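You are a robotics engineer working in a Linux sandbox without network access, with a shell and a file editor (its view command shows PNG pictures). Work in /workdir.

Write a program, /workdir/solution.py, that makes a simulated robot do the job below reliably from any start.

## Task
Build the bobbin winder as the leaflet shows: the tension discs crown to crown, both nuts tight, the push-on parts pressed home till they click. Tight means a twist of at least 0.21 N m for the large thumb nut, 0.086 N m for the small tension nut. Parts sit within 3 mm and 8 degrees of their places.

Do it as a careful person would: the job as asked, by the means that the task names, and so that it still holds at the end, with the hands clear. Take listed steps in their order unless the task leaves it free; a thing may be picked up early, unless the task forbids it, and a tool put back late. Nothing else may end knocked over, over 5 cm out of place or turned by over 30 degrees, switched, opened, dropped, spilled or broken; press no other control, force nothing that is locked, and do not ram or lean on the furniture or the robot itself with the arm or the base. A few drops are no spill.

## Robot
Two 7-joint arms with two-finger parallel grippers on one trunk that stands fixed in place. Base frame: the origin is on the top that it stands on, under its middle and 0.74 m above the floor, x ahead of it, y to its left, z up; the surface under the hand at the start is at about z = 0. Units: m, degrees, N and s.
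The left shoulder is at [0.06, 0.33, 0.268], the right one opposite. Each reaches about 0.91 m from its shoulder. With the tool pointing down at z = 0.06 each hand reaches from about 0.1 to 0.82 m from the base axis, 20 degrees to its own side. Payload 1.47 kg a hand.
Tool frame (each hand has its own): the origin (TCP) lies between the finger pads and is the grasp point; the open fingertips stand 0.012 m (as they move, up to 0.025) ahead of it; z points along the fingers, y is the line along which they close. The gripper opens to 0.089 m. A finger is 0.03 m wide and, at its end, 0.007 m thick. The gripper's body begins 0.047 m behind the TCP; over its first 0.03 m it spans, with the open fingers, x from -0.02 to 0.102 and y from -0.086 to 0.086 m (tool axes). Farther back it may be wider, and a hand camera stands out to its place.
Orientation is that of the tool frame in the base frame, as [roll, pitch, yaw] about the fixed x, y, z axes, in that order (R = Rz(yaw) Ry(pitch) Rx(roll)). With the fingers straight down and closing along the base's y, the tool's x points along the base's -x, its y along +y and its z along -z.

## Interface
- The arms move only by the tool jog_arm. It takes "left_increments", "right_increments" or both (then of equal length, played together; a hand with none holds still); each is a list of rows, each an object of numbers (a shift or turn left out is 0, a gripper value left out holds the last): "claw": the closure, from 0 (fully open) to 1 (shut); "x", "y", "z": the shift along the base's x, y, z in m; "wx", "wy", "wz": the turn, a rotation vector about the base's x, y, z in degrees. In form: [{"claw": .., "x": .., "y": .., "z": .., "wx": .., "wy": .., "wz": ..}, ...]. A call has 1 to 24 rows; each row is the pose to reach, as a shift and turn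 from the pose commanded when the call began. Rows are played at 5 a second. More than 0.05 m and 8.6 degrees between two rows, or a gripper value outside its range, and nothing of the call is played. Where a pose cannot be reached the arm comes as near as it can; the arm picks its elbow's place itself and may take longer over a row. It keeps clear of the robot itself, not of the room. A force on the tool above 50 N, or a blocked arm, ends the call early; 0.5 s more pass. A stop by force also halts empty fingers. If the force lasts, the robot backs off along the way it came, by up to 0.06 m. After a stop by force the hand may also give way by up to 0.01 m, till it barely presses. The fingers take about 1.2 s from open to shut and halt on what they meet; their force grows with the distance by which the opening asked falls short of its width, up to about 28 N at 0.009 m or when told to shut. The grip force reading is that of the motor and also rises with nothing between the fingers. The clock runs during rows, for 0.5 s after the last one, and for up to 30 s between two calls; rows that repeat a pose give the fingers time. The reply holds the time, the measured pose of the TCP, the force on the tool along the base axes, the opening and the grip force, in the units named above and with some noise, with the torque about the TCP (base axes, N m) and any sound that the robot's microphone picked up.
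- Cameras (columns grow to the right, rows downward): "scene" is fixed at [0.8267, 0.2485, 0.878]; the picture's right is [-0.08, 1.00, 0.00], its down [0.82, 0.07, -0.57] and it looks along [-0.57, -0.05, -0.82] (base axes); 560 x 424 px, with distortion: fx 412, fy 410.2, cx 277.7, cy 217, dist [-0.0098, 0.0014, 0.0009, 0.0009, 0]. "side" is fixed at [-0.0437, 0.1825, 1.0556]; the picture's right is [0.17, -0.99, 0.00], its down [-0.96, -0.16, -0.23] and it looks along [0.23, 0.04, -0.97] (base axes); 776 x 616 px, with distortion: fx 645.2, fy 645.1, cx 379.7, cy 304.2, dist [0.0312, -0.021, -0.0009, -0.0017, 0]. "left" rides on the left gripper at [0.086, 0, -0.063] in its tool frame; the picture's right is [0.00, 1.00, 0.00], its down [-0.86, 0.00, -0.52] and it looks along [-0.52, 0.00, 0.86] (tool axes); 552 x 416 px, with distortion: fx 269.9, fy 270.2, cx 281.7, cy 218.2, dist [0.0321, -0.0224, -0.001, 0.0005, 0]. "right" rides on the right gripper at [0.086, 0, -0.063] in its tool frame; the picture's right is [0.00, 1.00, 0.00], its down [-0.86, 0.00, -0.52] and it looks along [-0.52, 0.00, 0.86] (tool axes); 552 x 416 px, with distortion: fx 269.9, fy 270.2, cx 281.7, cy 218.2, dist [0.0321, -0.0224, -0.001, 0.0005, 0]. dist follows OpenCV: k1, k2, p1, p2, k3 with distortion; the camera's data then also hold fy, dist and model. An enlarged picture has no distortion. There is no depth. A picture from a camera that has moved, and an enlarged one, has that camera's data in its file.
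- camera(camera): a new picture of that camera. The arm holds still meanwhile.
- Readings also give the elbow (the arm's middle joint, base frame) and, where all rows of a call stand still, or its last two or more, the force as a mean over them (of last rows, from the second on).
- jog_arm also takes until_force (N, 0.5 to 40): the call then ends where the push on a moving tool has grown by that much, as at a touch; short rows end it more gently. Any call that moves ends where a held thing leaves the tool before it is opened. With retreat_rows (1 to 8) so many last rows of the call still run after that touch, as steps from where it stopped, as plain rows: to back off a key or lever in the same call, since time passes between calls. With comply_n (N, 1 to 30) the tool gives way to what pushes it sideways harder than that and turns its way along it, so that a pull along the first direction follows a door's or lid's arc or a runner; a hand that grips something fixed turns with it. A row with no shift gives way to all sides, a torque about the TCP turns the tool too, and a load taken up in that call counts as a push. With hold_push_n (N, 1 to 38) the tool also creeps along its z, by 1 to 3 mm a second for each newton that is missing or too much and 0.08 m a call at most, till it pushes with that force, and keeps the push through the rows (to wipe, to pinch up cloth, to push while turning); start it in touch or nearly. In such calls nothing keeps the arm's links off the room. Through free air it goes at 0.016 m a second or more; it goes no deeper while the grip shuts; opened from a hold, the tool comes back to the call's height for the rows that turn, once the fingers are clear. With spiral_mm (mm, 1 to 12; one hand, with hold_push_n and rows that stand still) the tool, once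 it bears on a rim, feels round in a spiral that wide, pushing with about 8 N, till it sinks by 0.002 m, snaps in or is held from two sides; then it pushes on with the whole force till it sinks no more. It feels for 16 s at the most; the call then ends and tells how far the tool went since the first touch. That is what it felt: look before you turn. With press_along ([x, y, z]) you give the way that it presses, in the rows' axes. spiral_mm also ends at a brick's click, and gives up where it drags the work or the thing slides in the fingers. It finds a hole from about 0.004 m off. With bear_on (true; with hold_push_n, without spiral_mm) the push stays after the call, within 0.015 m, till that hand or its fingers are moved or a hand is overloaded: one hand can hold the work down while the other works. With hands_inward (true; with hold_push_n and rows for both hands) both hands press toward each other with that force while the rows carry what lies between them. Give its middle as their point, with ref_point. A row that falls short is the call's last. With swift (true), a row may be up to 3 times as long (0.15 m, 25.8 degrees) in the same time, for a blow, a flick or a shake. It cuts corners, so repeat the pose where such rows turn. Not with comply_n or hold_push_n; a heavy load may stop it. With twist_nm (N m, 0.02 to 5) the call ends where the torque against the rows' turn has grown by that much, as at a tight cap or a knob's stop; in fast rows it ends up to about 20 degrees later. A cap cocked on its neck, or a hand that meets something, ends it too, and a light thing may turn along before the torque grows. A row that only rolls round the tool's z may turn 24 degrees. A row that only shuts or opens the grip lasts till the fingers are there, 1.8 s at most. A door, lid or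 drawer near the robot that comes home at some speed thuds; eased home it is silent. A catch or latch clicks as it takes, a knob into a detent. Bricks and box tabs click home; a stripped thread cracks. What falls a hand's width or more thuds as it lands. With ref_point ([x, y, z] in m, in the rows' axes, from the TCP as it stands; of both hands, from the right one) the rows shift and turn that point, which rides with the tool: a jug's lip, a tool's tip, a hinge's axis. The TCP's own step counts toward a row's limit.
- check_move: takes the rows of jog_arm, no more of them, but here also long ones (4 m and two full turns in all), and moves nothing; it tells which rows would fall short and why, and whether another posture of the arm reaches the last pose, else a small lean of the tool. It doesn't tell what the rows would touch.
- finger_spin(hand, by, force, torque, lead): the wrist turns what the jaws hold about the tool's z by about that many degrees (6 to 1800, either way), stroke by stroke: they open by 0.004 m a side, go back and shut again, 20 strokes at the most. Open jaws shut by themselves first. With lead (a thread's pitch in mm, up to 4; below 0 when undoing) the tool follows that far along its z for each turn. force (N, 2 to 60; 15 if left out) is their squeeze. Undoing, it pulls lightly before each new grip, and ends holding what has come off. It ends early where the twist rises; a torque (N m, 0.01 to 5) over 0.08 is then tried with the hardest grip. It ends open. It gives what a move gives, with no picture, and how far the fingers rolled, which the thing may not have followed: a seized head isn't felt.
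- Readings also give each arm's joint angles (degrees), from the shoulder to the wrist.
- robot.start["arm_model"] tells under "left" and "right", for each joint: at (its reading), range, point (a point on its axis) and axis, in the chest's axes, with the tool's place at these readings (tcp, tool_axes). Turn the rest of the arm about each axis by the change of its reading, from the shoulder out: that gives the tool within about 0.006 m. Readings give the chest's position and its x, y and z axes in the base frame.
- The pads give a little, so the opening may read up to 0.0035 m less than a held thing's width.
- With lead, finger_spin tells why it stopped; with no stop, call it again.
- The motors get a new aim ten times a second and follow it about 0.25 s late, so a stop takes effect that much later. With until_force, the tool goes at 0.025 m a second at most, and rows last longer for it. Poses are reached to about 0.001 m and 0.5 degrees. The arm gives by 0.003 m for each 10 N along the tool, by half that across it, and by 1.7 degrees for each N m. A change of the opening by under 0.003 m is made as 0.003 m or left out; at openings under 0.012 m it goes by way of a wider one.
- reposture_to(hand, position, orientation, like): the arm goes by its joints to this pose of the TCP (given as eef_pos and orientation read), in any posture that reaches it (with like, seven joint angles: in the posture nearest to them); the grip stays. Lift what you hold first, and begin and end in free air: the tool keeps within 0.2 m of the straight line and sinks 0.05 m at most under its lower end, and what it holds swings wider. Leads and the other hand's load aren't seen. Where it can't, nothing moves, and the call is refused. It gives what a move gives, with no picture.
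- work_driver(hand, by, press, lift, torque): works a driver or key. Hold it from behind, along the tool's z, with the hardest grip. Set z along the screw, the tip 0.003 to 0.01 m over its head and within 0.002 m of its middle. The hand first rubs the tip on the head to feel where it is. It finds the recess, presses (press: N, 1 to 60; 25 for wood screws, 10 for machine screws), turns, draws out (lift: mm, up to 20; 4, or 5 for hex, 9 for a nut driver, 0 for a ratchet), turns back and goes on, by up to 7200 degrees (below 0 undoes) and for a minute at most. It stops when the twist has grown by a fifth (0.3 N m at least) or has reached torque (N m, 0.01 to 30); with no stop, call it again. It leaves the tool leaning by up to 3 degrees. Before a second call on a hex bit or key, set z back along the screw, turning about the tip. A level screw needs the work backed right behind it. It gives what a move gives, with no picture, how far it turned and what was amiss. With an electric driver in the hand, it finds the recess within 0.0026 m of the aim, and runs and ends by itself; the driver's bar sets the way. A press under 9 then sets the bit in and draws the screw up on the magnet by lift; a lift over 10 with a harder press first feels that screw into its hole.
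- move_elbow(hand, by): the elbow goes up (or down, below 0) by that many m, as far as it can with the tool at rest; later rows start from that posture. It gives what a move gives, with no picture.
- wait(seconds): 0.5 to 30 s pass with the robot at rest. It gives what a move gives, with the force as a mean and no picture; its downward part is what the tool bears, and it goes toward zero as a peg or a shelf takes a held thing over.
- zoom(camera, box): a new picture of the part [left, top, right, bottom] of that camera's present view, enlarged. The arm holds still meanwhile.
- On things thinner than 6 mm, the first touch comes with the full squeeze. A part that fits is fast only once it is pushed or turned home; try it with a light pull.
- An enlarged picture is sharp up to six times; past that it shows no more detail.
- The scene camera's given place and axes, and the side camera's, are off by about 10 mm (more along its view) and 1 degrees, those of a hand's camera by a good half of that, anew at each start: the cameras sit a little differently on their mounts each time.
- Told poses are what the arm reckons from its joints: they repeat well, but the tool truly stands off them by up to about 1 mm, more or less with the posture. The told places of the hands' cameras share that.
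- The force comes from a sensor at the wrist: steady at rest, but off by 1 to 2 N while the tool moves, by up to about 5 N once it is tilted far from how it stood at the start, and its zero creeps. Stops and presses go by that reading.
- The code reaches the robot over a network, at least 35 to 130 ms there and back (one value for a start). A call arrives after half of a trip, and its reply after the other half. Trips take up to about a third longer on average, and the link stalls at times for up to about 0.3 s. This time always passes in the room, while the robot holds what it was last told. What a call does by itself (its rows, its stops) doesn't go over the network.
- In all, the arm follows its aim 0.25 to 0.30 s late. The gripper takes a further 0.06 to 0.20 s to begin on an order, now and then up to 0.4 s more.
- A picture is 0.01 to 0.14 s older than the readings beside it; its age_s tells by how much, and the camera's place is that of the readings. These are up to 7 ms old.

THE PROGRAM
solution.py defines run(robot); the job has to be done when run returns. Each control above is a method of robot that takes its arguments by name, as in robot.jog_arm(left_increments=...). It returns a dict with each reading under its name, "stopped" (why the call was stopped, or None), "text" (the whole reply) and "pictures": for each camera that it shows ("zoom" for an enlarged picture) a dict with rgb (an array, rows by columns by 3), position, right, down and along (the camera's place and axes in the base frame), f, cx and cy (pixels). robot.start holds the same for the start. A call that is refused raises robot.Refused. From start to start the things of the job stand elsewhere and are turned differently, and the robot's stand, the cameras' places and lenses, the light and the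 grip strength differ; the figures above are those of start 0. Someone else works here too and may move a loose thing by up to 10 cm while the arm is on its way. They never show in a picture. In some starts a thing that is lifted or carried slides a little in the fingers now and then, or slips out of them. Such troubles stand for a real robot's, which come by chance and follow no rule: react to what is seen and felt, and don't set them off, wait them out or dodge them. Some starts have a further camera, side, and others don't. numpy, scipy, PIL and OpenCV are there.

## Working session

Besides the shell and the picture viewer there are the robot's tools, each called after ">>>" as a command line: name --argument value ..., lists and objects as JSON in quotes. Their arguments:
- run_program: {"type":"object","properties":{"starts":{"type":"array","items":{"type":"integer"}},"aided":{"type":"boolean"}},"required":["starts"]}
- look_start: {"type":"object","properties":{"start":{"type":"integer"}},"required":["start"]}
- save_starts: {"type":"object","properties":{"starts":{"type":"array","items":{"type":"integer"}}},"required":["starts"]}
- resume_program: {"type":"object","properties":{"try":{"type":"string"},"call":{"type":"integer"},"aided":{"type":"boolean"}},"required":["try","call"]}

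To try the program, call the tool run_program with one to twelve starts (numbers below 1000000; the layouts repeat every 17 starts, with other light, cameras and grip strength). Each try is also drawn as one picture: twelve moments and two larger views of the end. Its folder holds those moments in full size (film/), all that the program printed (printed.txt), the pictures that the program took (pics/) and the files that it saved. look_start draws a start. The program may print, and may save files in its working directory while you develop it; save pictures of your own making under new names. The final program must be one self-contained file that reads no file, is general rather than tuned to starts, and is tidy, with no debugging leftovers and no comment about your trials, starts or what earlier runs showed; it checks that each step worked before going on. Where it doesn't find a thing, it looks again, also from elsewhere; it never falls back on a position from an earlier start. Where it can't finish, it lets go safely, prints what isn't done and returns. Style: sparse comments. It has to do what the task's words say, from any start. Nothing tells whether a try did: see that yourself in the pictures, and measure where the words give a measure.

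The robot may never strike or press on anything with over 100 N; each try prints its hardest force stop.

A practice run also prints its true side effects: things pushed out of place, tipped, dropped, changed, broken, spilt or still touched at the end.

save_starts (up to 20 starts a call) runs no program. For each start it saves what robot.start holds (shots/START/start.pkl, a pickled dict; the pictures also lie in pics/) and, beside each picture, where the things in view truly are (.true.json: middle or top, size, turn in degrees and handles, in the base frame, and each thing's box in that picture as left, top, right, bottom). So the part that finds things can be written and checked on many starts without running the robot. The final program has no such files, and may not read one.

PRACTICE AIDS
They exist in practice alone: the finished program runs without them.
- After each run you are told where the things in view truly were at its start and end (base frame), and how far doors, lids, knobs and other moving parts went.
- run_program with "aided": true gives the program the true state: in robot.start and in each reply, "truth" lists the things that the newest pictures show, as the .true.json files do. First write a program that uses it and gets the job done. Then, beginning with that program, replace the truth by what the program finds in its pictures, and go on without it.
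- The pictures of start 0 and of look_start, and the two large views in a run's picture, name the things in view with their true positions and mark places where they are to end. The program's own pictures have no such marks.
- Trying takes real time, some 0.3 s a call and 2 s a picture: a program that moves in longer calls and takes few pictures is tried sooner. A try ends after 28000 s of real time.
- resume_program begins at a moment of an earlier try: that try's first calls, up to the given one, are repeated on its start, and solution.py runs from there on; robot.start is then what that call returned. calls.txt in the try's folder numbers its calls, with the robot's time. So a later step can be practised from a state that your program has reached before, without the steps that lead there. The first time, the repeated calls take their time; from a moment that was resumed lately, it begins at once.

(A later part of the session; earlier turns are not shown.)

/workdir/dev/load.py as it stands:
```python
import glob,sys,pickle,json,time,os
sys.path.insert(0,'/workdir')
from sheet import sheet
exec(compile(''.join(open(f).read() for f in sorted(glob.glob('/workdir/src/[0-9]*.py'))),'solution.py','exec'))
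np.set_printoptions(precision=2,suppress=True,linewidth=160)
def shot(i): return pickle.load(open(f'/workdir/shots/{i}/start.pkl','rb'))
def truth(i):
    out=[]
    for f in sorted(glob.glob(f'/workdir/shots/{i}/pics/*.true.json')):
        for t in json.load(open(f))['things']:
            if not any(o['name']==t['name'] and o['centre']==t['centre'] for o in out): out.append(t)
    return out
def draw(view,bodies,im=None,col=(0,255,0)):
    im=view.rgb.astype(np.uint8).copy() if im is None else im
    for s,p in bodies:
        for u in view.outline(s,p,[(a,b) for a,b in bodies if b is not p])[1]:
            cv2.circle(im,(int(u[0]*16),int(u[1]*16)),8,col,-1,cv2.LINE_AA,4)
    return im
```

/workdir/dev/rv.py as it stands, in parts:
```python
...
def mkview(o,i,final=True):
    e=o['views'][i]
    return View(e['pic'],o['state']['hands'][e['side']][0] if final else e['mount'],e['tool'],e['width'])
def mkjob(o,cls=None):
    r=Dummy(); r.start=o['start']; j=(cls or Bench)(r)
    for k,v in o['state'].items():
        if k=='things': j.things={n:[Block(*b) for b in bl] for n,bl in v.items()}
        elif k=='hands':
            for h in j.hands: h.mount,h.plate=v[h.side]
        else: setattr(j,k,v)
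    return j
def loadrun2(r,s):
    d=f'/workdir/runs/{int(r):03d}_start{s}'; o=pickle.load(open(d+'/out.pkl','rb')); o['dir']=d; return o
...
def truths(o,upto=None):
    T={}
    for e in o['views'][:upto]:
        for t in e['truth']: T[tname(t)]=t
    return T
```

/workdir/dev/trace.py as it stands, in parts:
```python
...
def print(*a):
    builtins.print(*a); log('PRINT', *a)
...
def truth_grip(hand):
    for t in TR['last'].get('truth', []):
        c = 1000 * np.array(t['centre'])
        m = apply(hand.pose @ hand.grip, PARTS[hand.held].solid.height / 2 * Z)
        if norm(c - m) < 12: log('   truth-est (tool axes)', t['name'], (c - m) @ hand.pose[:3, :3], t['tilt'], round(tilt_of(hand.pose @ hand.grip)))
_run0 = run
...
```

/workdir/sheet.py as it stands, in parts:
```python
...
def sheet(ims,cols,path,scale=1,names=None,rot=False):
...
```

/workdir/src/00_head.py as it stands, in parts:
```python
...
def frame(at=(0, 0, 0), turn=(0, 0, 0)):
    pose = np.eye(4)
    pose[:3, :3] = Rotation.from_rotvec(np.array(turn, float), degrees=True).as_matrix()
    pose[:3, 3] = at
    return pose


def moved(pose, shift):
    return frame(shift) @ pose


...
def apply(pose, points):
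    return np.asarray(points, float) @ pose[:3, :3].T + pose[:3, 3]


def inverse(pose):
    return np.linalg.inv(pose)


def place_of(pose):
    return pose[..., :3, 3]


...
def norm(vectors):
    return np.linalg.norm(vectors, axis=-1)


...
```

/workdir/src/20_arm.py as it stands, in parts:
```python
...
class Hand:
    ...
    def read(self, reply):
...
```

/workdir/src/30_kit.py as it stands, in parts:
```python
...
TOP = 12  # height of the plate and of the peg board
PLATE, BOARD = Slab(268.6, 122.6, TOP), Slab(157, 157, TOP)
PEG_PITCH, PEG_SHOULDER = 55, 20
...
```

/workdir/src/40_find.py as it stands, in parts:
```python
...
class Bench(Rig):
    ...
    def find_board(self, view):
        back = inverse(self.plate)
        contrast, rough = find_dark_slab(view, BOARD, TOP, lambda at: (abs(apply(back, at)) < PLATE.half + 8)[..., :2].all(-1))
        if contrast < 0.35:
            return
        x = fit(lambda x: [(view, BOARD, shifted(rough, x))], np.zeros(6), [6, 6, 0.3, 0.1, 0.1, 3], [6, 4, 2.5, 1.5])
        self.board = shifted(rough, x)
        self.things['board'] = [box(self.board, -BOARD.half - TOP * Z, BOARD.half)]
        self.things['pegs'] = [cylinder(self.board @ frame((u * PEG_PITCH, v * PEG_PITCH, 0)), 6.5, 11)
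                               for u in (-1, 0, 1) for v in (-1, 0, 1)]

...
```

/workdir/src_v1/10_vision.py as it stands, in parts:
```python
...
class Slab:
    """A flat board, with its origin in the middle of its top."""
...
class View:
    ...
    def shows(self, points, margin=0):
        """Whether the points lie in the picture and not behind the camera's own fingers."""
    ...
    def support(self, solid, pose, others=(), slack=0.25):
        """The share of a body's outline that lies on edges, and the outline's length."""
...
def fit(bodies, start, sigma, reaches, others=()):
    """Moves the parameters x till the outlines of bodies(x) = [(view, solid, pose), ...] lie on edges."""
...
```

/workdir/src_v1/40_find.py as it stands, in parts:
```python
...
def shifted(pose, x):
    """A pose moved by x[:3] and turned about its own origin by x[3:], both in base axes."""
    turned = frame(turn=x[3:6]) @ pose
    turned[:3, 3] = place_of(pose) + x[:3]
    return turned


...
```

View /workdir/v/a.png

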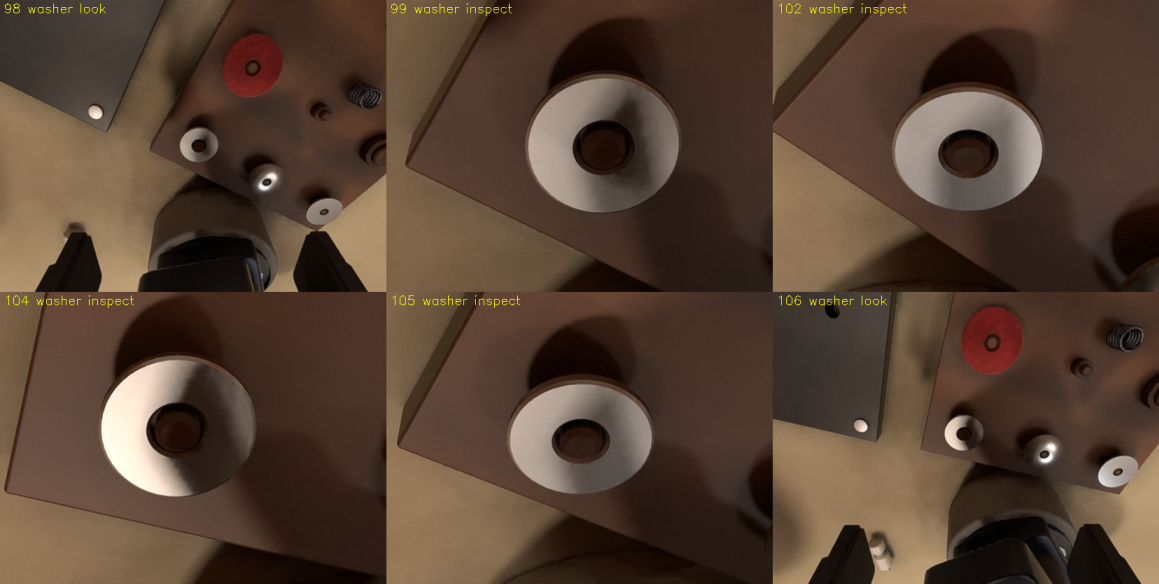

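```bash
cd /workdir; cat src/10_vision.py
```

```text
# ---------------------------------------------------------------- seeing

CAMERA_AT = np.array([86.0, 0, -63])
CAMERA = frame(CAMERA_AT, -31.15 * Y) @ frame(turn=90 * Z)
FINGER_HALF_WIDTH = 15


def tip_reach(width):
    """How far the fingertips stand ahead of the TCP at this opening."""
    return np.sqrt(55 ** 2 - (width / 2 - 9) ** 2) - 29.7


class Solid:
    """A body of revolution, given by its outline in (radius, height), counterclockwise."""
    GRAIN = 0.1

    def __init__(self, outline):
        self.outline = np.array(outline, float)
        self.radius, self.height = self.outline.max(0)
        self.sides = np.roll(self.outline, -1, 0) - self.outline
        self.normals = unit(self.sides[:, ::-1] * [1, -1])
        mask = np.zeros((int(self.height / self.GRAIN) + 9, int(self.radius / self.GRAIN) + 5), np.uint8)
        cv2.fillPoly(mask, [np.round(self.outline / self.GRAIN + [0, 4]).astype(np.int32)], 1)
        self.mask = cv2.erode(mask, np.ones((3, 3), np.uint8)) > 0
        self.middle = (np.average(rows, weights=columns) - 4) * self.GRAIN * Z
        self.traced, self.stances = {}, self.find_stances()

    def find_stances(self):
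        """The poses in which the body rests on a level, with its middle over the origin."""
        hull = cv2.convexHull(np.vstack([self.outline, self.outline * [-1, 1]]).astype(np.float32))[:, 0]
        found = []
        for a, b in zip(hull - self.middle[::2], np.roll(hull, -1, 0) - self.middle[::2]):
            along = unit(b - a)
            down = a - along * (a @ along)
            if down[0] > -1e-3 and -(a @ along) > 1 < b @ along and norm(b - a) > 0.3 * norm(down):
                tilt = np.degrees(np.arctan2(abs(down[0]), -down[1]))
                found.append(frame(norm(down) * Z, tilt * Y) @ frame(-self.middle))
        return sorted(found, key=lambda pose: -pose[2, 2])

    def edges(self, eye):
        """Points, tangents and lengths of the rims and silhouettes that face an eye."""
        sight = eye - self.middle
        key = (int(angle_between(sight, Z) / 1.5), round(8 * np.log(norm(sight))))
        if key not in self.traced:
            slope = np.radians(1.5 * key[0] + 0.75)
            self.traced[key] = self.trace(self.middle + np.exp(key[1] / 8) * (np.sin(slope) * X + np.cos(slope) * Z))
        points, tangents, weights = self.traced[key]
        toward = unit(sight * [1, 1, 0] + 1e-6 * X)
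        axes = np.array([toward, [-toward[1], toward[0], 0], Z])
        return points @ axes, tangents @ axes, weights

    def trace(self, eye):
        found = []
        for i, (r, z) in enumerate(self.outline):
            before, after, side = self.normals[i - 1], self.normals[i], self.sides[i]
            if r > 0.1:
                count = int(np.clip(4 * r, 24, 96))
                angles = np.arange(count) * 2 * np.pi / count
                out = np.c_[np.cos(angles), np.sin(angles), 0 * angles]
                rim = r * out + z * Z
                front = [((eye - rim) * (n[0] * out + n[1] * Z)).sum(1) > 0 for n in (before, after)]
                crease = 0.4 * (before @ after < 0.85)
                weight = (front[0] != front[1]) + crease * (front[0] & front[1])
                found.append((rim, np.cross(Z, out), weight * 2 * np.pi * r / count))
            cosine = (after[0] * r + after[1] * (z - eye[2])) / (after[0] * np.hypot(*eye[:2]) + 1e-9)
            if abs(cosine) < 1 and r + side[0] / 2 > 0.1:
                count = int(norm(side) / 1.5) + 1
                line = self.outline[i] + (np.arange(count)[:, None] + 0.5) / count * side
                for angle in np.arctan2(eye[1], eye[0]) + np.arccos(cosine) * np.array([-1, 1]):
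                    plane = np.array([[np.cos(angle), np.sin(angle), 0], Z])
                    found.append((line @ plane, np.tile(unit(side) @ plane, (count, 1)),
                                  np.full(count, norm(side) / count)))
        points, tangents, weights = (np.concatenate(part) for part in zip(*found))
        keep = np.flatnonzero(weights > 0)
        keep = keep[~self.blocks(points[keep], eye)]
        return points[keep], tangents[keep], weights[keep]

    def blocks(self, points, eye):
        """Whether the body lies between each point and the eye."""
        rays = unit(eye - points)
        nearest = ((self.height / 2 * Z - points) * rays).sum(1)
        span = np.hypot(self.radius, self.height / 2)
        first = np.maximum(nearest - span, 0.4)
        steps = first[:, None] + np.maximum(nearest + span - first, 0)[:, None] * np.linspace(0, 1, 80)
        x, y, z = (points.T[..., None] + rays.T[..., None] * steps) / self.GRAIN
        rows = np.clip(z + 4.5, 0, self.mask.shape[0] - 1).astype(int)
        columns = np.minimum(np.sqrt(x * x + y * y) + 0.5, self.mask.shape[1] - 1).astype(int)
        return self.mask[rows, columns].any(1)


class Slab:
    """A flat board, with its origin in the middle of its top."""
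    radius = 0

    def __init__(self, length, width, height):
        self.half, self.height = np.array([length, width, 0]) / 2, height

    def edges(self, eye):
        found = []
        for out, along in ((X, Y), (-X, Y), (Y, X), (-Y, X)):
            line = out * self.half + np.linspace(-0.92, 0.92, 40)[:, None] * along * self.half
            facing, length = (eye - line[0]) @ out > 0, along @ self.half / 40
            found.append((line, np.tile(along, (40, 1)), np.full(40, length * (0.3 if facing else 1))))
            if facing:
                found.append((line - self.height * Z, np.tile(along, (40, 1)), np.full(40, length / 2)))
        return [np.concatenate(part) for part in zip(*found)]

    def blocks(self, points, eye):
        return np.zeros(len(points), bool)


class View:
    """A pinhole picture; of a hand camera also with the tool's pose and opening."""

    def __init__(self, picture, mount=np.eye(4), tool=None, width=None):
        self.rgb = np.asarray(picture['rgb'], np.float32)
        self.smooth = cv2.GaussianBlur(self.rgb, (0, 0), 0.9)
        self.f, self.centre = picture['f'], np.array([picture['cx'], picture['cy']])
        self.size = np.array(self.rgb.shape[1::-1])
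        self.told = frame(1000 * np.asarray(picture['position']))
        axes = np.c_[picture['right'], picture['down'], picture['along']]
        self.told[:3, :3] = Rotation.from_matrix(axes).as_matrix()
        self.tool, self.width, self.maps = tool, width, None
        if tool is not None:
            self.tool = frame(place_of(tool))
            self.tool[:3, :3] = self.told[:3, :3] @ CAMERA[:3, :3].T
            self.told = self.tool @ CAMERA
        self.set_mount(mount)

    def set_mount(self, mount):
        self.pose = self.told @ mount
        self.eye, self.back = place_of(self.pose), inverse(self.pose)

    def pixels(self, local):
        return local[..., :2] / np.maximum(local[..., 2:], 1) * self.f + self.centre

    def project(self, points):
        return self.pixels(apply(self.back, points))

    def on_level(self, pixel, z):
        ray = self.pose[:3, :3] @ np.r_[(pixel - self.centre) / self.f, 1]
        return self.eye + ray * (z - self.eye[2]) / min(ray[2], -1e-3)

    def scale_at(self, point):
        return self.f / apply(self.back, point)[2]

    def shows(self, points, margin=0):
        """Whether the points lie in the picture and not behind the camera's own fingers."""
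        pixels = self.project(points)
        shown = ((pixels > 3 - margin) & (pixels < self.size - 4 + margin)).all(-1)
        if self.tool is not None:
            rays = apply(inverse(self.tool), points) - CAMERA_AT
            for x in np.linspace(-1, 1, 3) * FINGER_HALF_WIDTH:
                share = (x - CAMERA_AT[0]) / np.minimum(rays[..., 0], -1e-6)
                at = CAMERA_AT + share[..., None] * rays
                shown &= ~((share < 1) & (abs(at[..., 1]) > self.width / 2 + 1.5)
                           & (abs(at[..., 1]) < self.width / 2 + 14 + np.maximum(-at[..., 2], 0))
                           & (at[..., 2] < tip_reach(self.width) + 1))
        return shown

    def sample(self, pixels):
        grid = pixels.reshape(len(pixels), -1, 2).astype(np.float32)
        colours = cv2.remap(self.smooth, grid[..., 0], grid[..., 1], cv2.INTER_CUBIC, borderMode=cv2.BORDER_REPLICATE)
        return np.maximum(colours, 0).reshape(*pixels.shape[:-1], 3)

    def edge_offsets(self, pixels, normals, reach):
        """Along each normal, the offset of the likeliest edge and how clear that edge is."""
        steps = np.arange(-reach - 1, reach + 1.01, 0.5)
        along = normals[:, ::-1] * [-1, 1]
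        grid = (pixels[:, None, None] + steps[:, None, None] * normals[:, None, None]
                + np.array([-1.5, 0, 1.5])[:, None] * along[:, None, None])
        colours = self.sample(grid).mean(2)
        slope = norm(colours[:, 2:] - colours[:, :-2]) / (colours.mean((1, 2))[:, None] + 20)
        peak = (slope[:, 1:-1] >= slope[:, 2:]) & (slope[:, 1:-1] > slope[:, :-2])
        steps = steps[2:-2]
        best = (np.sqrt(slope[:, 1:-1]) * peak * np.exp(-0.5 * (steps / (0.6 * reach)) ** 2)).argmax(1)
        rows = np.arange(len(pixels))
        a, b, c = (slope[rows, best + k] for k in range(3))
        offsets = steps[best] + 0.5 * np.clip(0.5 * (a - c) / np.minimum(a - 2 * b + c, -1e-9), -1, 1)
        return offsets, np.clip((b - 0.03) / 0.06, 0, 1) * peak[rows, best]

    def outline(self, solid, pose, others=(), margin=0):
        """The visible edges of a body: its own points, their pixels, normals and lengths."""
        points, tangents, weights = solid.edges(apply(inverse(pose), self.eye))
        world = apply(pose, points)
        keep = self.shows(world, margin)
        for other, other_pose in others:
            back = inverse(other_pose)
            keep[keep] = ~other.blocks(apply(back, world[keep]), apply(back, self.eye))
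        pixels = self.project(world[keep])
        along = unit(self.project(apply(pose, points + 0.1 * tangents)[keep]) - pixels)
        return points[keep], pixels, along[:, ::-1] * [-1, 1], weights[keep]

    def support(self, solid, pose, others=(), slack=0.25):
        """The share of a body's outline that lies on edges, and the outline's length."""
        _, pixels, normals, weights = self.outline(solid, pose, others)
        if len(pixels) < 8:
            return 0.0, 0.0
        reach = max(1.2, slack * self.scale_at(place_of(pose)))
        offsets, clear = self.edge_offsets(pixels, normals, np.ceil(2 * reach))
        return float((weights * clear) @ (abs(offsets) < reach) / weights.sum()), float(weights.sum())

    def edge_maps(self):
        """For eight directions, how clearly each pixel of a coarse copy lies on an edge."""
        if self.maps is None:
            shrink = min(1, 2.2 / self.scale_at(self.on_level(self.size / 2, 10)))
            small = cv2.GaussianBlur(cv2.resize(self.rgb, None, None, shrink, shrink, cv2.INTER_AREA), (0, 0), 0.7)
            dx, dy = (cv2.Sobel(np.log(small + 20), -1, *order, scale=1 / 8) for order in ((1, 0), (0, 1)))
            xx, xy, yy = (dx * dx).sum(2), (dx * dy).sum(2), (dy * dy).sum(2)
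            floor, maps = 0.012 + 2 * np.median(np.sqrt(xx + yy)), []
            for angle in np.arange(8) * np.pi / 4:
                along = (xx - yy) * np.cos(angle) + 2 * xy * np.sin(angle)
                energy = np.maximum(along - 0.4 * (xx + yy), 0).astype(np.float32)
                maps.append(np.pad(cv2.GaussianBlur(energy / (energy + floor ** 2), (0, 0), 0.8) - 0.3, 120))
            self.maps = shrink, np.array(maps, np.float32)
        return self.maps

    def slide(self, solid, pose, reach, others=()):
        """Slides a body on its level to where most of its outline lies on edges; returns that length and the pose."""
        shrink, maps = self.edge_maps()
        middle = apply(pose, solid.middle)
        span = int(min(reach * self.scale_at(middle) * shrink, 59))
        _, pixels, normals, weights = self.outline(solid, pose, others, margin=span / shrink)
        if len(pixels) < 8:
            return -np.inf, pose
        directions = np.round(np.arctan2(normals[:, 1], normals[:, 0]) * 8 / np.pi).astype(int) % 8
        columns, rows = np.round((pixels.T + 0.5) * shrink - 0.5).astype(int) + 120 - span
        windows = np.lib.stride_tricks.sliding_window_view(maps, (2 * span + 1,) * 2, (1, 2))
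        scores = np.einsum('n,nij->ij', weights.astype(np.float32), windows[directions, rows, columns])
        row, column = np.unravel_index(scores.argmax(), scores.shape)
        shift = (np.array([column, row]) - span) / shrink
        return float(scores.max()), moved(pose, self.on_level(self.project(middle) + shift, middle[2]) - middle)

    def colours_in(self, solid, pose):
        """A sample of the pixels inside a body's outline."""
        mask = np.zeros(self.rgb.shape[:2], np.uint8)
        cv2.fillConvexPoly(mask, cv2.convexHull(self.outline(solid, pose, margin=300)[1].astype(np.int32)), 1)
        return self.smooth[mask > 0][::7]

    def from_above(self, base, us, vs, z=0, hidden=None):
        """The picture laid onto a level, on a grid of a frame, and where the picture shows that level."""
        grid = apply(base, np.dstack([*np.meshgrid(us, vs), np.zeros((len(vs), len(us)))]))
        grid[..., 2] = z
        return self.sample(self.project(grid)), self.shows(grid) & (True if hidden is None else ~hidden(grid))


def fit(bodies, start, sigma, reaches, others=()):
    """Moves the parameters x till the outlines of bodies(x) = [(view, solid, pose), ...] lie on edges."""
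    start, x = np.array(start, float), np.array(start, float)
    prior = np.diag(1 / np.array(sigma, float) ** 2)
    for reach in reaches:
        matches, listed = [], bodies(x)
        for index, (view, solid, pose) in enumerate(listed):
            near = [(s, p) for v, s, p in listed if v is view and p is not pose] + list(others)
            near = [(s, p) for s, p in near if norm(place_of(p - pose)[:2]) < s.radius + solid.radius + s.height]
            points, pixels, normals, weights = view.outline(solid, pose, near)
            if len(points):
                scale = view.scale_at(place_of(pose))
                span = max(2.5, np.ceil(reach * scale))
                offsets, clear = view.edge_offsets(pixels, normals, span)
                matches.append((index, points, normals, pixels + normals * offsets[:, None],
                                weights * clear, np.full(len(points), span)))
        if not matches:
            break

        def misses(values):
            now = bodies(values)
            return np.concatenate([((now[i][0].project(apply(now[i][2], points)) - goal) * normals).sum(1)
                                   for i, points, normals, goal, _, _ in matches])

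        weights, spans = (np.concatenate([match[k] for match in matches]) for k in (4, 5))
        miss = misses(x)
        slopes = np.array([(misses(x + 1e-3 * e) - miss) / 1e-3 for e in np.eye(len(x))]).T
        step = np.zeros(len(x))
        for _ in range(8):
            trust = 2 * weights / spans ** 2 / (1 + ((miss + slopes @ step) / (0.35 * spans)) ** 2) ** 2
            step = -np.linalg.solve(slopes.T @ (slopes * trust[:, None]) + prior,
                                    slopes.T @ (trust * miss) + prior @ (x - start))
        x = x + step
    return x


def find_dark_slab(view, slab, z, hidden=None):
    """The contrast and pose of the best rectangle of this size that is darker than what lies round it."""
    middle, half = view.on_level(view.size / 2, z), 200
    grain = np.clip(1.5 / view.scale_at(middle), 1.5, 3.5)
    steps = np.arange(-half, half + 1) * grain
    image, shown = view.from_above(frame(middle), steps, steps, z, hidden)
    light = np.where(shown, np.log(image[..., :2].mean(2) + 8), np.nan).astype(np.float32)
    a, b = np.round(slab.half[:2] / grain).astype(int)
    best = (-1, None)
    for yaw in np.arange(0, 180, 2.0):
        warp = cv2.getRotationMatrix2D((half, half), yaw, 1)
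        turned = cv2.warpAffine(light, warp, light.shape, borderValue=np.nan)
        score = 0
        for axis, offset, length in ((1, a, (1, 2 * b)), (0, b, (2 * a, 1))):
            for side in (-1, 1):
                rise = np.roll(turned, -side * (offset + 4), axis) - np.roll(turned, -side * (offset - 2), axis)
                score = score + cv2.blur(np.nan_to_num(np.clip(rise, -0.2, 0.5)), length) * max(length)
        score = cv2.GaussianBlur(score / (2 * (a + b)), (0, 0), 1.5)
        row, column = np.unravel_index(score.argmax(), score.shape)
        if score[row, column] > best[0]:
            best = (float(score[row, column]), frame(middle, yaw * Z) @ frame((steps[column], steps[row], 0)))
    return best


def round_spots(view, size):
    """Pixels where edges of all directions gather within about size pixels; the strongest first."""
    light = np.log(view.smooth + 25)
    dx, dy = (cv2.Sobel(light, -1, *order, scale=1 / 8) for order in ((1, 0), (0, 1)))
    strength = np.sqrt((dx * dx + dy * dy).sum(2))
    floor = 2.5 * np.median(strength)
    gain = np.clip((strength - floor) / (floor + 0.02), 0, 1) / (strength ** 2 + 1e-9)
    xx, xy, yy = (cv2.GaussianBlur((a * b).sum(2) * gain, (0, 0), size) for a, b in ((dx, dx), (dx, dy), (dy, dy)))
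    least = (xx + yy) / 2 - np.hypot((xx - yy) / 2, xy)
    window = np.ones((int(2.5 * size) | 1,) * 2, np.uint8)
    rows, columns = np.nonzero((least == cv2.dilate(least, window)) & (least > 0.015))
    return np.c_[columns, rows][np.argsort(-least[rows, columns])]
```

```bash
cd /workdir/dev; cat > t_board.py <<'E'
from rv import *
ims=[];labs=[]
for s in range(8):
    o=loadrun2(18,s); T=truths(o,25); B=o['state']['board']
    errs=[]
    for k,t in T.items():
        c=1000*np.array(t['centre']); l=apply(inverse(B),c)
        if (abs(l[:2])<75).all() and c[2]>19.5: errs.append((l[:2]+27.5)%55-27.5)
    print(s,place_of(B),np.median(errs,0),len(errs))
    if s in (5,7,2):
        for i,e in enumerate(o['views']):
            if e['fn']=='look' and e['span']==300 and e['tag'] is None:
                v=mkview(o,i)
                if v.shows(place_of(B),-60):
                    ims.append(draw(v,[(BOARD,B)])); labs.append(f'{s} {i}')
sheet(ims[:9],3,'/workdir/v/a.png',0.8,labs[:9]); print(labs)
E
python3 t_board.py
```

```text
0 [172.49 -20.5   12.12] [1.46 1.78] 6
1 [170.37 -21.23  12.1 ] [0.62 0.31] 6
2 [169.78 -21.42  12.27] [ 0.27 -0.68] 6
3 [333.63 -46.06  12.03] [1.15 0.86] 6
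4 [136.89 -93.54  12.06] [-1.45  1.89] 7
5 [103.68 -97.68  12.15] [ 7.77 -0.16] 6
6 [339.6  -47.5   12.02] [3.6  4.54] 7
7 [107.73 -96.69  11.98] [9.84 3.39] 6
['2 14', '2 46', '5 14', '7 14', '7 41']
```

View /workdir/v/a.png

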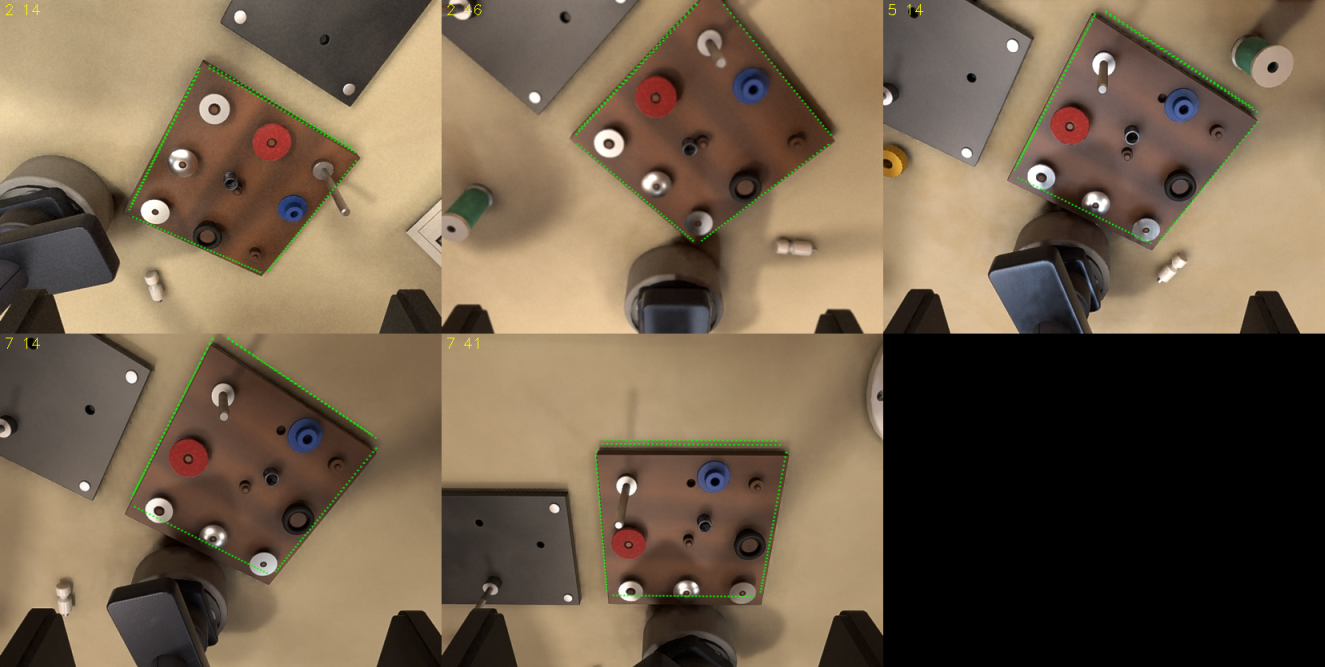

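```bash
cd /workdir/dev; cat > t_board.py <<'E'
from rv import *
def true_board(o):
    T=truths(o,45); B=o['state']['board']
    P=[];G=[]
    for k,t in T.items():
        c=1000*np.array(t['centre']); l=apply(inverse(B),c)
        if (abs(l[:2])<80).all() and c[2]>19.5 and k not in('spring','stopper'):
            P.append(l[:2]); G.append(np.round(l[:2]/55)*55)
    P,G=np.array(P),np.array(G)
    for _ in range(2):
        p,g=P-P.mean(0),G-G.mean(0); a=np.arctan2((g[:,0]*p[:,1]-g[:,1]*p[:,0]).sum(),(g*p).sum())
        R=frame(turn=np.degrees(a)*Z)[:2,:2]; t=P.mean(0)-R@G.mean(0); r=norm(G@R.T+t-P); k=r<max(1.2,np.median(r)*2); P,G=P[k],G[k]
    return moved(B,(12-B[2,3])*Z)@frame((*t,0),np.degrees(a)*Z)
if __name__=='__main__':
  for s in range(8):
    o=loadrun2(18,s); B=true_board(o)
    for i,e in enumerate(o['views']):
        if e['fn']=='look' and e['span']==300 and e['tag'] is None:
            v=mkview(o,i)
            if v.shows(place_of(B),-60):
                sc=[v.support(Slab(L,L,12),B,slack=0.5)[0] for L in range(155,165)]
                print(s,i,np.array(sc))
E
python3 t_board.py
```

```text
0 14 [0.3  0.44 0.5  0.5  0.53 0.57 0.56 0.45 0.3  0.22]
0 51 [0.33 0.45 0.54 0.6  0.57 0.61 0.54 0.44 0.32 0.21]
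1 14 [0.14 0.16 0.32 0.65 0.78 0.74 0.47 0.65 0.57 0.44]
1 45 [0.06 0.37 0.52 0.78 0.93 0.75 0.57 0.41 0.34 0.13]
2 14 [0.27 0.37 0.41 0.4  0.4  0.45 0.55 0.53 0.61 0.59]
2 46 [0.13 0.25 0.36 0.75 0.8  0.74 0.69 0.47 0.27 0.25]
3 14 [0.28 0.59 0.77 0.62 0.74 0.76 0.46 0.32 0.06 0.07]
3 51 [0.33 0.44 0.54 0.6  0.62 0.58 0.57 0.6  0.62 0.46]
4 14 [0.12 0.23 0.5  0.81 0.81 0.8  0.54 0.23 0.06 0.12]
4 53 [0.16 0.24 0.58 0.62 0.76 0.94 0.43 0.22 0.08 0.11]
5 14 [0.16 0.41 0.69 0.83 0.83 0.62 0.47 0.29 0.2  0.19]
6 14 [0.1  0.19 0.36 0.72 0.95 0.97 0.56 0.06 0.01 0.06]
6 51 [0.39 0.36 0.4  0.37 0.27 0.23 0.19 0.16 0.18 0.27]
7 14 [0.19 0.34 0.47 0.54 0.69 0.64 0.62 0.58 0.5  0.33]
7 41 [0.14 0.24 0.43 0.68 0.68 0.62 0.52 0.49 0.48 0.37]
```

```bash
cd /workdir; sed -i 's/Slab(157, 157, TOP)/Slab(159.6, 159.6, TOP)/' src/30_kit.py; python3 - <<'E'
import re
p='/workdir/src/40_find.py'; s=open(p).read()
old=s[s.index("        x = fit(lambda x: [(view, BOARD, shifted(rough, x))]"):s.index("        self.things['board']")]
new='''        starts = [shifted(rough, np.r_[rough[:3, :2] @ (u, v), 0, 0, 0]) for u in (-7, 0, 7) for v in (-7, 0, 7)]
        poses = [shifted(start, fit(lambda x: [(view, BOARD, shifted(start, x))], np.zeros(6), [6, 6, 0.1, 0.1, 0.1, 3],
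                                    [4, 3, 2, 1.5])) for start in starts]
        board = max(poses + [self.board] * (self.board is not None), key=lambda pose: view.support(BOARD, pose, slack=1)[0])
        self.board = board
'''
s=s.replace(old,new); open(p,'w').write(s)
E
cd dev; cat > t_board2.py <<'E'
from t_board import *
for r,s in [(18,s) for s in range(8)]+[(SURVEY[s],s) for s in range(17)]:
    o=loadrun2(r,s)
    if o['state']['board'] is None: print(r,s,'no board'); continue
    try: B=true_board(o)
    except Exception as e: print(r,s,e); continue
    j=mkjob(o,Job); out=[]
    for i,e in enumerate(o['views']):
        if e.get('span')==300 and e.get('tag') is None:
            v=mkview(o,i)
            if v.shows(place_of(B),-60):
                j.board=None; t0=time.process_time(); j.find_board(v)
                out.append((i,None) if j.board is None else (i,place_of(inverse(B)@j.board)[:2].round(1).tolist(),round(v.support(BOARD,j.board,slack=1)[0],2),round(time.process_time()-t0,1)))
    print(r,s,out)
E
python3 t_board2.py
```

```text
18 0 [(14, [-0.9, -0.8], 0.99, 0.6), (51, [-0.5, -1.1], 0.97, 0.6)]
18 1 [(14, [0.9, 0.4], 0.99, 0.6), (45, [0.2, 0.9], 0.97, 0.6)]
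18 2 [(14, [0.8, 1.9], 0.99, 0.6), (46, [0.7, 0.2], 0.98, 0.6)]
18 3 [(14, [-0.6, 0.6], 0.99, 0.6), (51, [-0.9, 1.7], 1.0, 0.6)]
18 4 [(14, [0.3, -0.3], 0.88, 0.6), (53, [0.4, -0.6], 0.99, 0.6)]
18 5 [(14, [-0.6, -0.6], 0.89, 0.6)]
18 6 [(14, [-0.2, 0.2], 0.99, 0.5), (51, [-3.8, -1.0], 0.88, 0.6)]
18 7 [(14, [1.1, -0.9], 0.96, 0.6), (41, [0.5, -1.4], 0.97, 0.6)]
9 0 []
10 1 []
9 2 []
7 3 []
9 4 []
10 5 []
10 6 []
10 7 []
9 8 []
10 9 []
10 10 []
10 11 []
10 12 []
10 13 []
10 14 []
10 15 []
10 16 []
```

```bash
cd /workdir; for d in runs/017_* runs/018_*; do grep -A1 -E "^GRIP" $d/log.txt | grep -v '^--' | awk -v d=${d#runs/} '/^GRIP/{if(p)print d,p; p=$0; next} /truth-est/{print d,p,"||",$0; p=""; next} {if(p)print d,p; p=""}' ; done | sed 's/  */ /g;s/truth-est (tool axes)//' > /tmp/grips.txt; wc -l /tmp/grips.txt; grep -B1 SLID /tmp/grips.txt | cut -c1-230
```

```text
299 /tmp/grips.txt
017_start1 GRIP washer rest firm [-1.44 -0.2 -0.02 0.03 2.45 -0. ] 0.45 free [-0.26 -0.17 -1.08 0.06 4.11 0. ] 0.50 ||  flat washer [ 2.94 -0.38 -5.04] 0 3
017_start1 GRIP washer SLID firm [-0.9 0.02 -0.04 -0.09 -5.17 -0. ] 0.40 free [ 3.68 0.07 -4.25 0.02 -7.26 -0.01] 0.85 ||  flat washer [ 5.02 -0.46 -5.21] 5 0
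--
017_start1 GRIP knob rest firm [ 0.27 0.24 0.02 -0.19 1.55 0.89] 0.59 free [ 0.38 0.23 -0.06 -0.21 4.05 0.97] 0.64 ||  crank knob [-0.33 0.85 0.16] 87 86
017_start1 GRIP knob SLID firm [ 0.3 -0.03 -0.08 0.01 -1.39 -0.03] 0.73 free [ 0.43 -0.02 -0.23 0.01 -3.85 -0.02] 0.72 ||  crank knob [0.53 0.67 0.31] 1 0
--
017_start2 GRIP bush rest firm [ 0.48 0.28 0.01 -0.18 -0.39 -0.02] 0.73 free [ 0.43 0.28 0.06 -0.26 -0.32 -0.02] 0.68 ||  axle bush [ 0.44 -0.56 0.15] 0 0
017_start2 GRIP bush SLID firm [-0.39 -0.34 0.03 0.04 -0.96 0.01] 0.57 free [-1.44 -0.41 1.16 0.1 -0.13 0.01] 0.79 ||  axle bush [-0.88 -0.49 0.33] 1 0
--
017_start2 GRIP washer rest firm [-2.52 -0.14 -0.04 -0.09 -3.1 -0.02] 0.52 free [-0.8 -0.34 -1.52 -0.09 -2.54 -0.01] 0.69 ||  flat washer [ 3.17 -0.39 -5.17] 0 1
017_start2 GRIP washer SLID firm [-0.62 -0.08 -0.02 -0.08 2.86 -0.03] 0.48 free [ 3.81 0.06 -3.2 0.11 2.69 0.03] 0.87 ||  flat washer [ 6.05 0.76 -5.67] 4 0
--
017_start3 GRIP spindle rest firm [-0. 0.02 0. 0.04 -0.01 -0.01] 0.76 free [-0.01 0.01 0.01 0.06 -0.01 -0.02] 0.76 ||  bobbin spindle [-0.66 0.68 -0.05] 0 0
017_start3 GRIP spindle SLID firm [-0.04 -0.09 0.02 0.3 -0.67 0.02] 0.45 free [-0.15 -0.01 2.43 0.01 0.04 0. ] 0.72 ||  bobbin spindle [-0.34 -0.12 1.65] 0 0
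--
018_start0 GRIP wheel rest firm [ 0.17 -0.2 -0.56 -0.13 -0.09 -0.07] 0.81 free [ 0.32 -0.21 -0.77 -0.14 0.04 -0.11] 0.81 ||  drive wheel [ 0.53 0.51 -1.88] 0 0
018_start0 GRIP wheel SLID firm [ 0.86 0.38 0.19 -0.93 0.72 -0.97] 0.60 free [ 0.03 -0.01 1.82 0.03 0.1 -1.65] 0.86 ||  drive wheel [0.28 0.63 0.98] 0 0
--
018_start0 GRIP large nut rest firm [-0.07 -0.09 -0. -0.04 0.47 0.01] 0.62 free [-2.13 0.06 1.63 -0.15 -0.76 -0.04] 0.72 ||  large thumb nut [-0.35 -0.49 -0.5 ] 0 0
018_start0 GRIP large nut SLID firm [-0.02 -0.04 0. 0.05 -0.12 0.01] 0.66 free [ 1.17 -0.07 -0.92 0.18 0.64 0.01] 0.69 ||  large thumb nut [-0.46 0.12 0.21] 0 0
--
018_start0 GRIP spring rest firm [ 0.18 -0.01 0.01 -0.02 0.87 -0.24] 0.55 free [-1.2 -0.09 1.37 -0.02 0.81 -0.25] 0.59 ||  tension spring [-0.67 0.49 0.83] 90 90
018_start0 GRIP spring SLID firm [-0.04 0.01 0.01 0.06 0.34 0.71] 0.73 free [-0.98 -0.16 0.92 -0.05 -0.75 -0.54] 0.86 ||  tension spring [-1.09 -0.04 1.21] 179 0
--
018_start0 GRIP guide post rest firm [-0.57 -0.22 -0.01 0.13 -0.1 -1.09] 0.68 free [ 0.01 -0.19 -0.84 0.14 -0.92 -1.16] 0.76 ||  guide post [ 0.11 -0.23 0.11] 90 90
018_start0 GRIP guide post SLID firm [-0.02 -0.08 0.02 -0.06 0.13 0.48] 0.69 free [-0.81 -0.1 1.14 -0.07 1.2 0.59] 0.71 ||  guide post [-0.02 -0.11 -0.1 ] 0 0
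--
018_start0 GRIP spool pin rest firm [ 0.1 -0.2 0.01 0.09 -0.06 -0.15] 0.56 free [-0.39 -0.29 0.79 0.22 -0.86 -0.38] 0.53 ||  spool pin [ 0.26 -0.13 -0.05] 0 0
018_start0 GRIP spool pin SLID firm [-0.1 -0.23 0. 0.15 0.74 -0.26] 0.62 free [-4.61 -0.06 5.14 0.43 3.17 -0.81] 0.72 ||  spool pin [-0.2 -0.41 -0.29] 0 0
018_start0 GRIP spool pin SLID firm [ 1.27 0.04 0.02 0.05 2.35 -0.11] 0.62 free [ -5.06 0.11 1.44 -0.15 -12.5 0.2 ] 0.75 ||  spool pin [ 5.52 -0.22 -3.77] 3 0
018_start0 GRIP spool pin SLID firm [-0.64 -0.01 0.01 0.06 2.33 -0.02] 0.69 free [-1.61 -0.03 0.26 0.03 5.93 0.01] 0.71 ||  spool pin [ 7.55 0.01 -4.41] 9 0
--
018_start1 GRIP washer rest firm [ 0.05 -0. 0.03 0.08 2.83 -0.02] 0.55 free [-2.61 0.07 2.64 0.15 0.53 -0.02] 0.65 ||  flat washer [ 0.96 -0.08 0.2 ] 0 0
018_start1 GRIP washer SLID firm [-0.03 0.17 0.02 0.12 0.32 -0.05] 0.54 free [ 1.15 0.12 -1.17 0.05 1.39 -0.03] 0.58 ||  flat washer [ 0.09 0.07 -0.01] 3 0
018_start1 GRIP washer SLID firm [ 0.35 0.02 0.01 0.15 1.32 -0.11] 0.60 free [ 2.17 -0.03 -1.4 -0.03 -2.04 0.01] 0.88 ||  flat washer [-0.7 -0.12 0.96] 4 0
--
018_start1 GRIP spring rest firm [-0.02 -0.07 0.02 -0.04 0. -0.01] 0.75 free [-0.82 -0.13 0.7 0.07 -0.06 -0. ] 0.77 ||  tension spring [-0.53 0.41 0.1 ] 0 0
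018_start1 GRIP spring SLID firm [-0.31 -0.15 0.02 0.13 0.53 0.01] 0.64 free [-3.2 0.15 2.44 -0.02 9.22 0.02] 0.81 ||  tension spring [-0.27 -0.42 0.06] 0 0
--
018_start2 GRIP bobbin rest firm [ 0.27 -0.12 0.02 0.03 1.22 -0. ] 0.45 free [-0.73 -0.12 0.86 -0.09 0.35 0. ] 0.45 ||  steel bobbin [-1.02 0.57 -0.25] 0 0
018_start2 GRIP bobbin SLID firm [-0.58 0.1 0.04 -0.01 -0.48 0. ] 0.69 free [-0.7 0.01 0.4 0.02 -3.64 0. ] 0.80 ||  steel bobbin [-1.27 0.55 0.39] 4 0
--
018_start2 GRIP spring rest firm [ 0.62 0.06 0.02 0.1 0.68 -0.17] 0.65 free [-0.78 0.1 1.23 0.1 0.15 -0.19] 0.71 ||  tension spring [-0.35 0.19 0.28] 0 0
018_start2 GRIP spring SLID firm [-0.62 0.22 0.02 -0.07 -1.2 0.11] 0.65 free [-1.54 -0.09 1.27 0.22 0.18 -0.4 ] 0.88 ||  tension spring [-0.95 -0.53 -0.32] 1 0
--
018_start3 GRIP upper disc rest firm [-0.25 -0.08 0.03 0.19 3.01 -0.04] 0.67 free [-1.17 -0.05 0.99 0.04 2.37 -0.02] 0.66 ||  tension disc [-0.35 0.28 0. ] 180 0
018_start3 GRIP upper disc SLID firm [-0.03 0.03 0.03 0.02 -0.05 -0.01] 0.62 free [ 0.95 0.08 -0.3 -0.02 -3.03 0.01] 0.87 ||  tension disc [ 0.86 -0.05 0.47] 177 0
--
018_start3 GRIP spool pin rest firm [ 0.17 0.1 0. -0.22 -1.2 0.36] 0.40 free [ 0.45 0.19 0.01 -0.23 -2.7 0.39] 0.45 ||  spool pin [-0.15 -0.04 0.03] 0 0
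018_start3 GRIP spool pin SLID firm [-0.37 0.05 -0. -0.11 1.98 0.19] 0.52 free [-1.53 0.16 0.7 -0.22 5.04 0.39] 0.62 ||  spool pin [-0.38 0.14 -0.41] 1 0
--
018_start4 GRIP wheel firm [ 0.81 -0.46 -0.77 -0.27 -0.02 -0.56] 0.79 free [ 0.02 -0.47 0.2 -0.23 -0.53 -0.53] 0.82 ||  drive wheel [ 0.24 -0.22 -1.2 ] 1 0
018_start4 GRIP wheel SLID firm [ 1.06 -0.08 0.1 0.28 0.32 -0.85] 0.38 free [ 1.61 -0.06 1.1 0.2 -0.14 -0.16] 0.83 ||  drive wheel [ 2.04 0.23 -0.86] 1 0
--
018_start4 GRIP wheel firm [ 0.38 -0.23 -0.81 0.36 1.63 1.1 ] 0.82 free [-0.42 -0.24 0.19 0.42 1.09 1.12] 0.85 ||  drive wheel [-0.18 0.2 -1.38] 2 1
018_start4 GRIP wheel SLID firm [ 0.58 0.1 0.06 -0.06 0.68 0.87] 0.32 free [ 2.9 0.04 2.5 -0.2 10.96 0.09] 0.83 ||  drive wheel [2.24 0.16 1.12] 11 0
--
018_start5 GRIP wheel rest firm [-0.02 -0. 0.14 0.01 0.15 -0.37] 0.82 free [-0.04 -0.01 0.18 0.01 0.12 -0.34] 0.82 ||  drive wheel [-0.32 0.38 -1.92] 0 0
018_start5 GRIP wheel SLID firm [-0.31 -0.01 0.18 -0.16 -2.02 3.2 ] 0.59 free [-0.06 -0.02 1.2 -0.04 -0.08 3.29] 0.85 ||  drive wheel [ 0.06 -0.26 -0.36] 0 0
```

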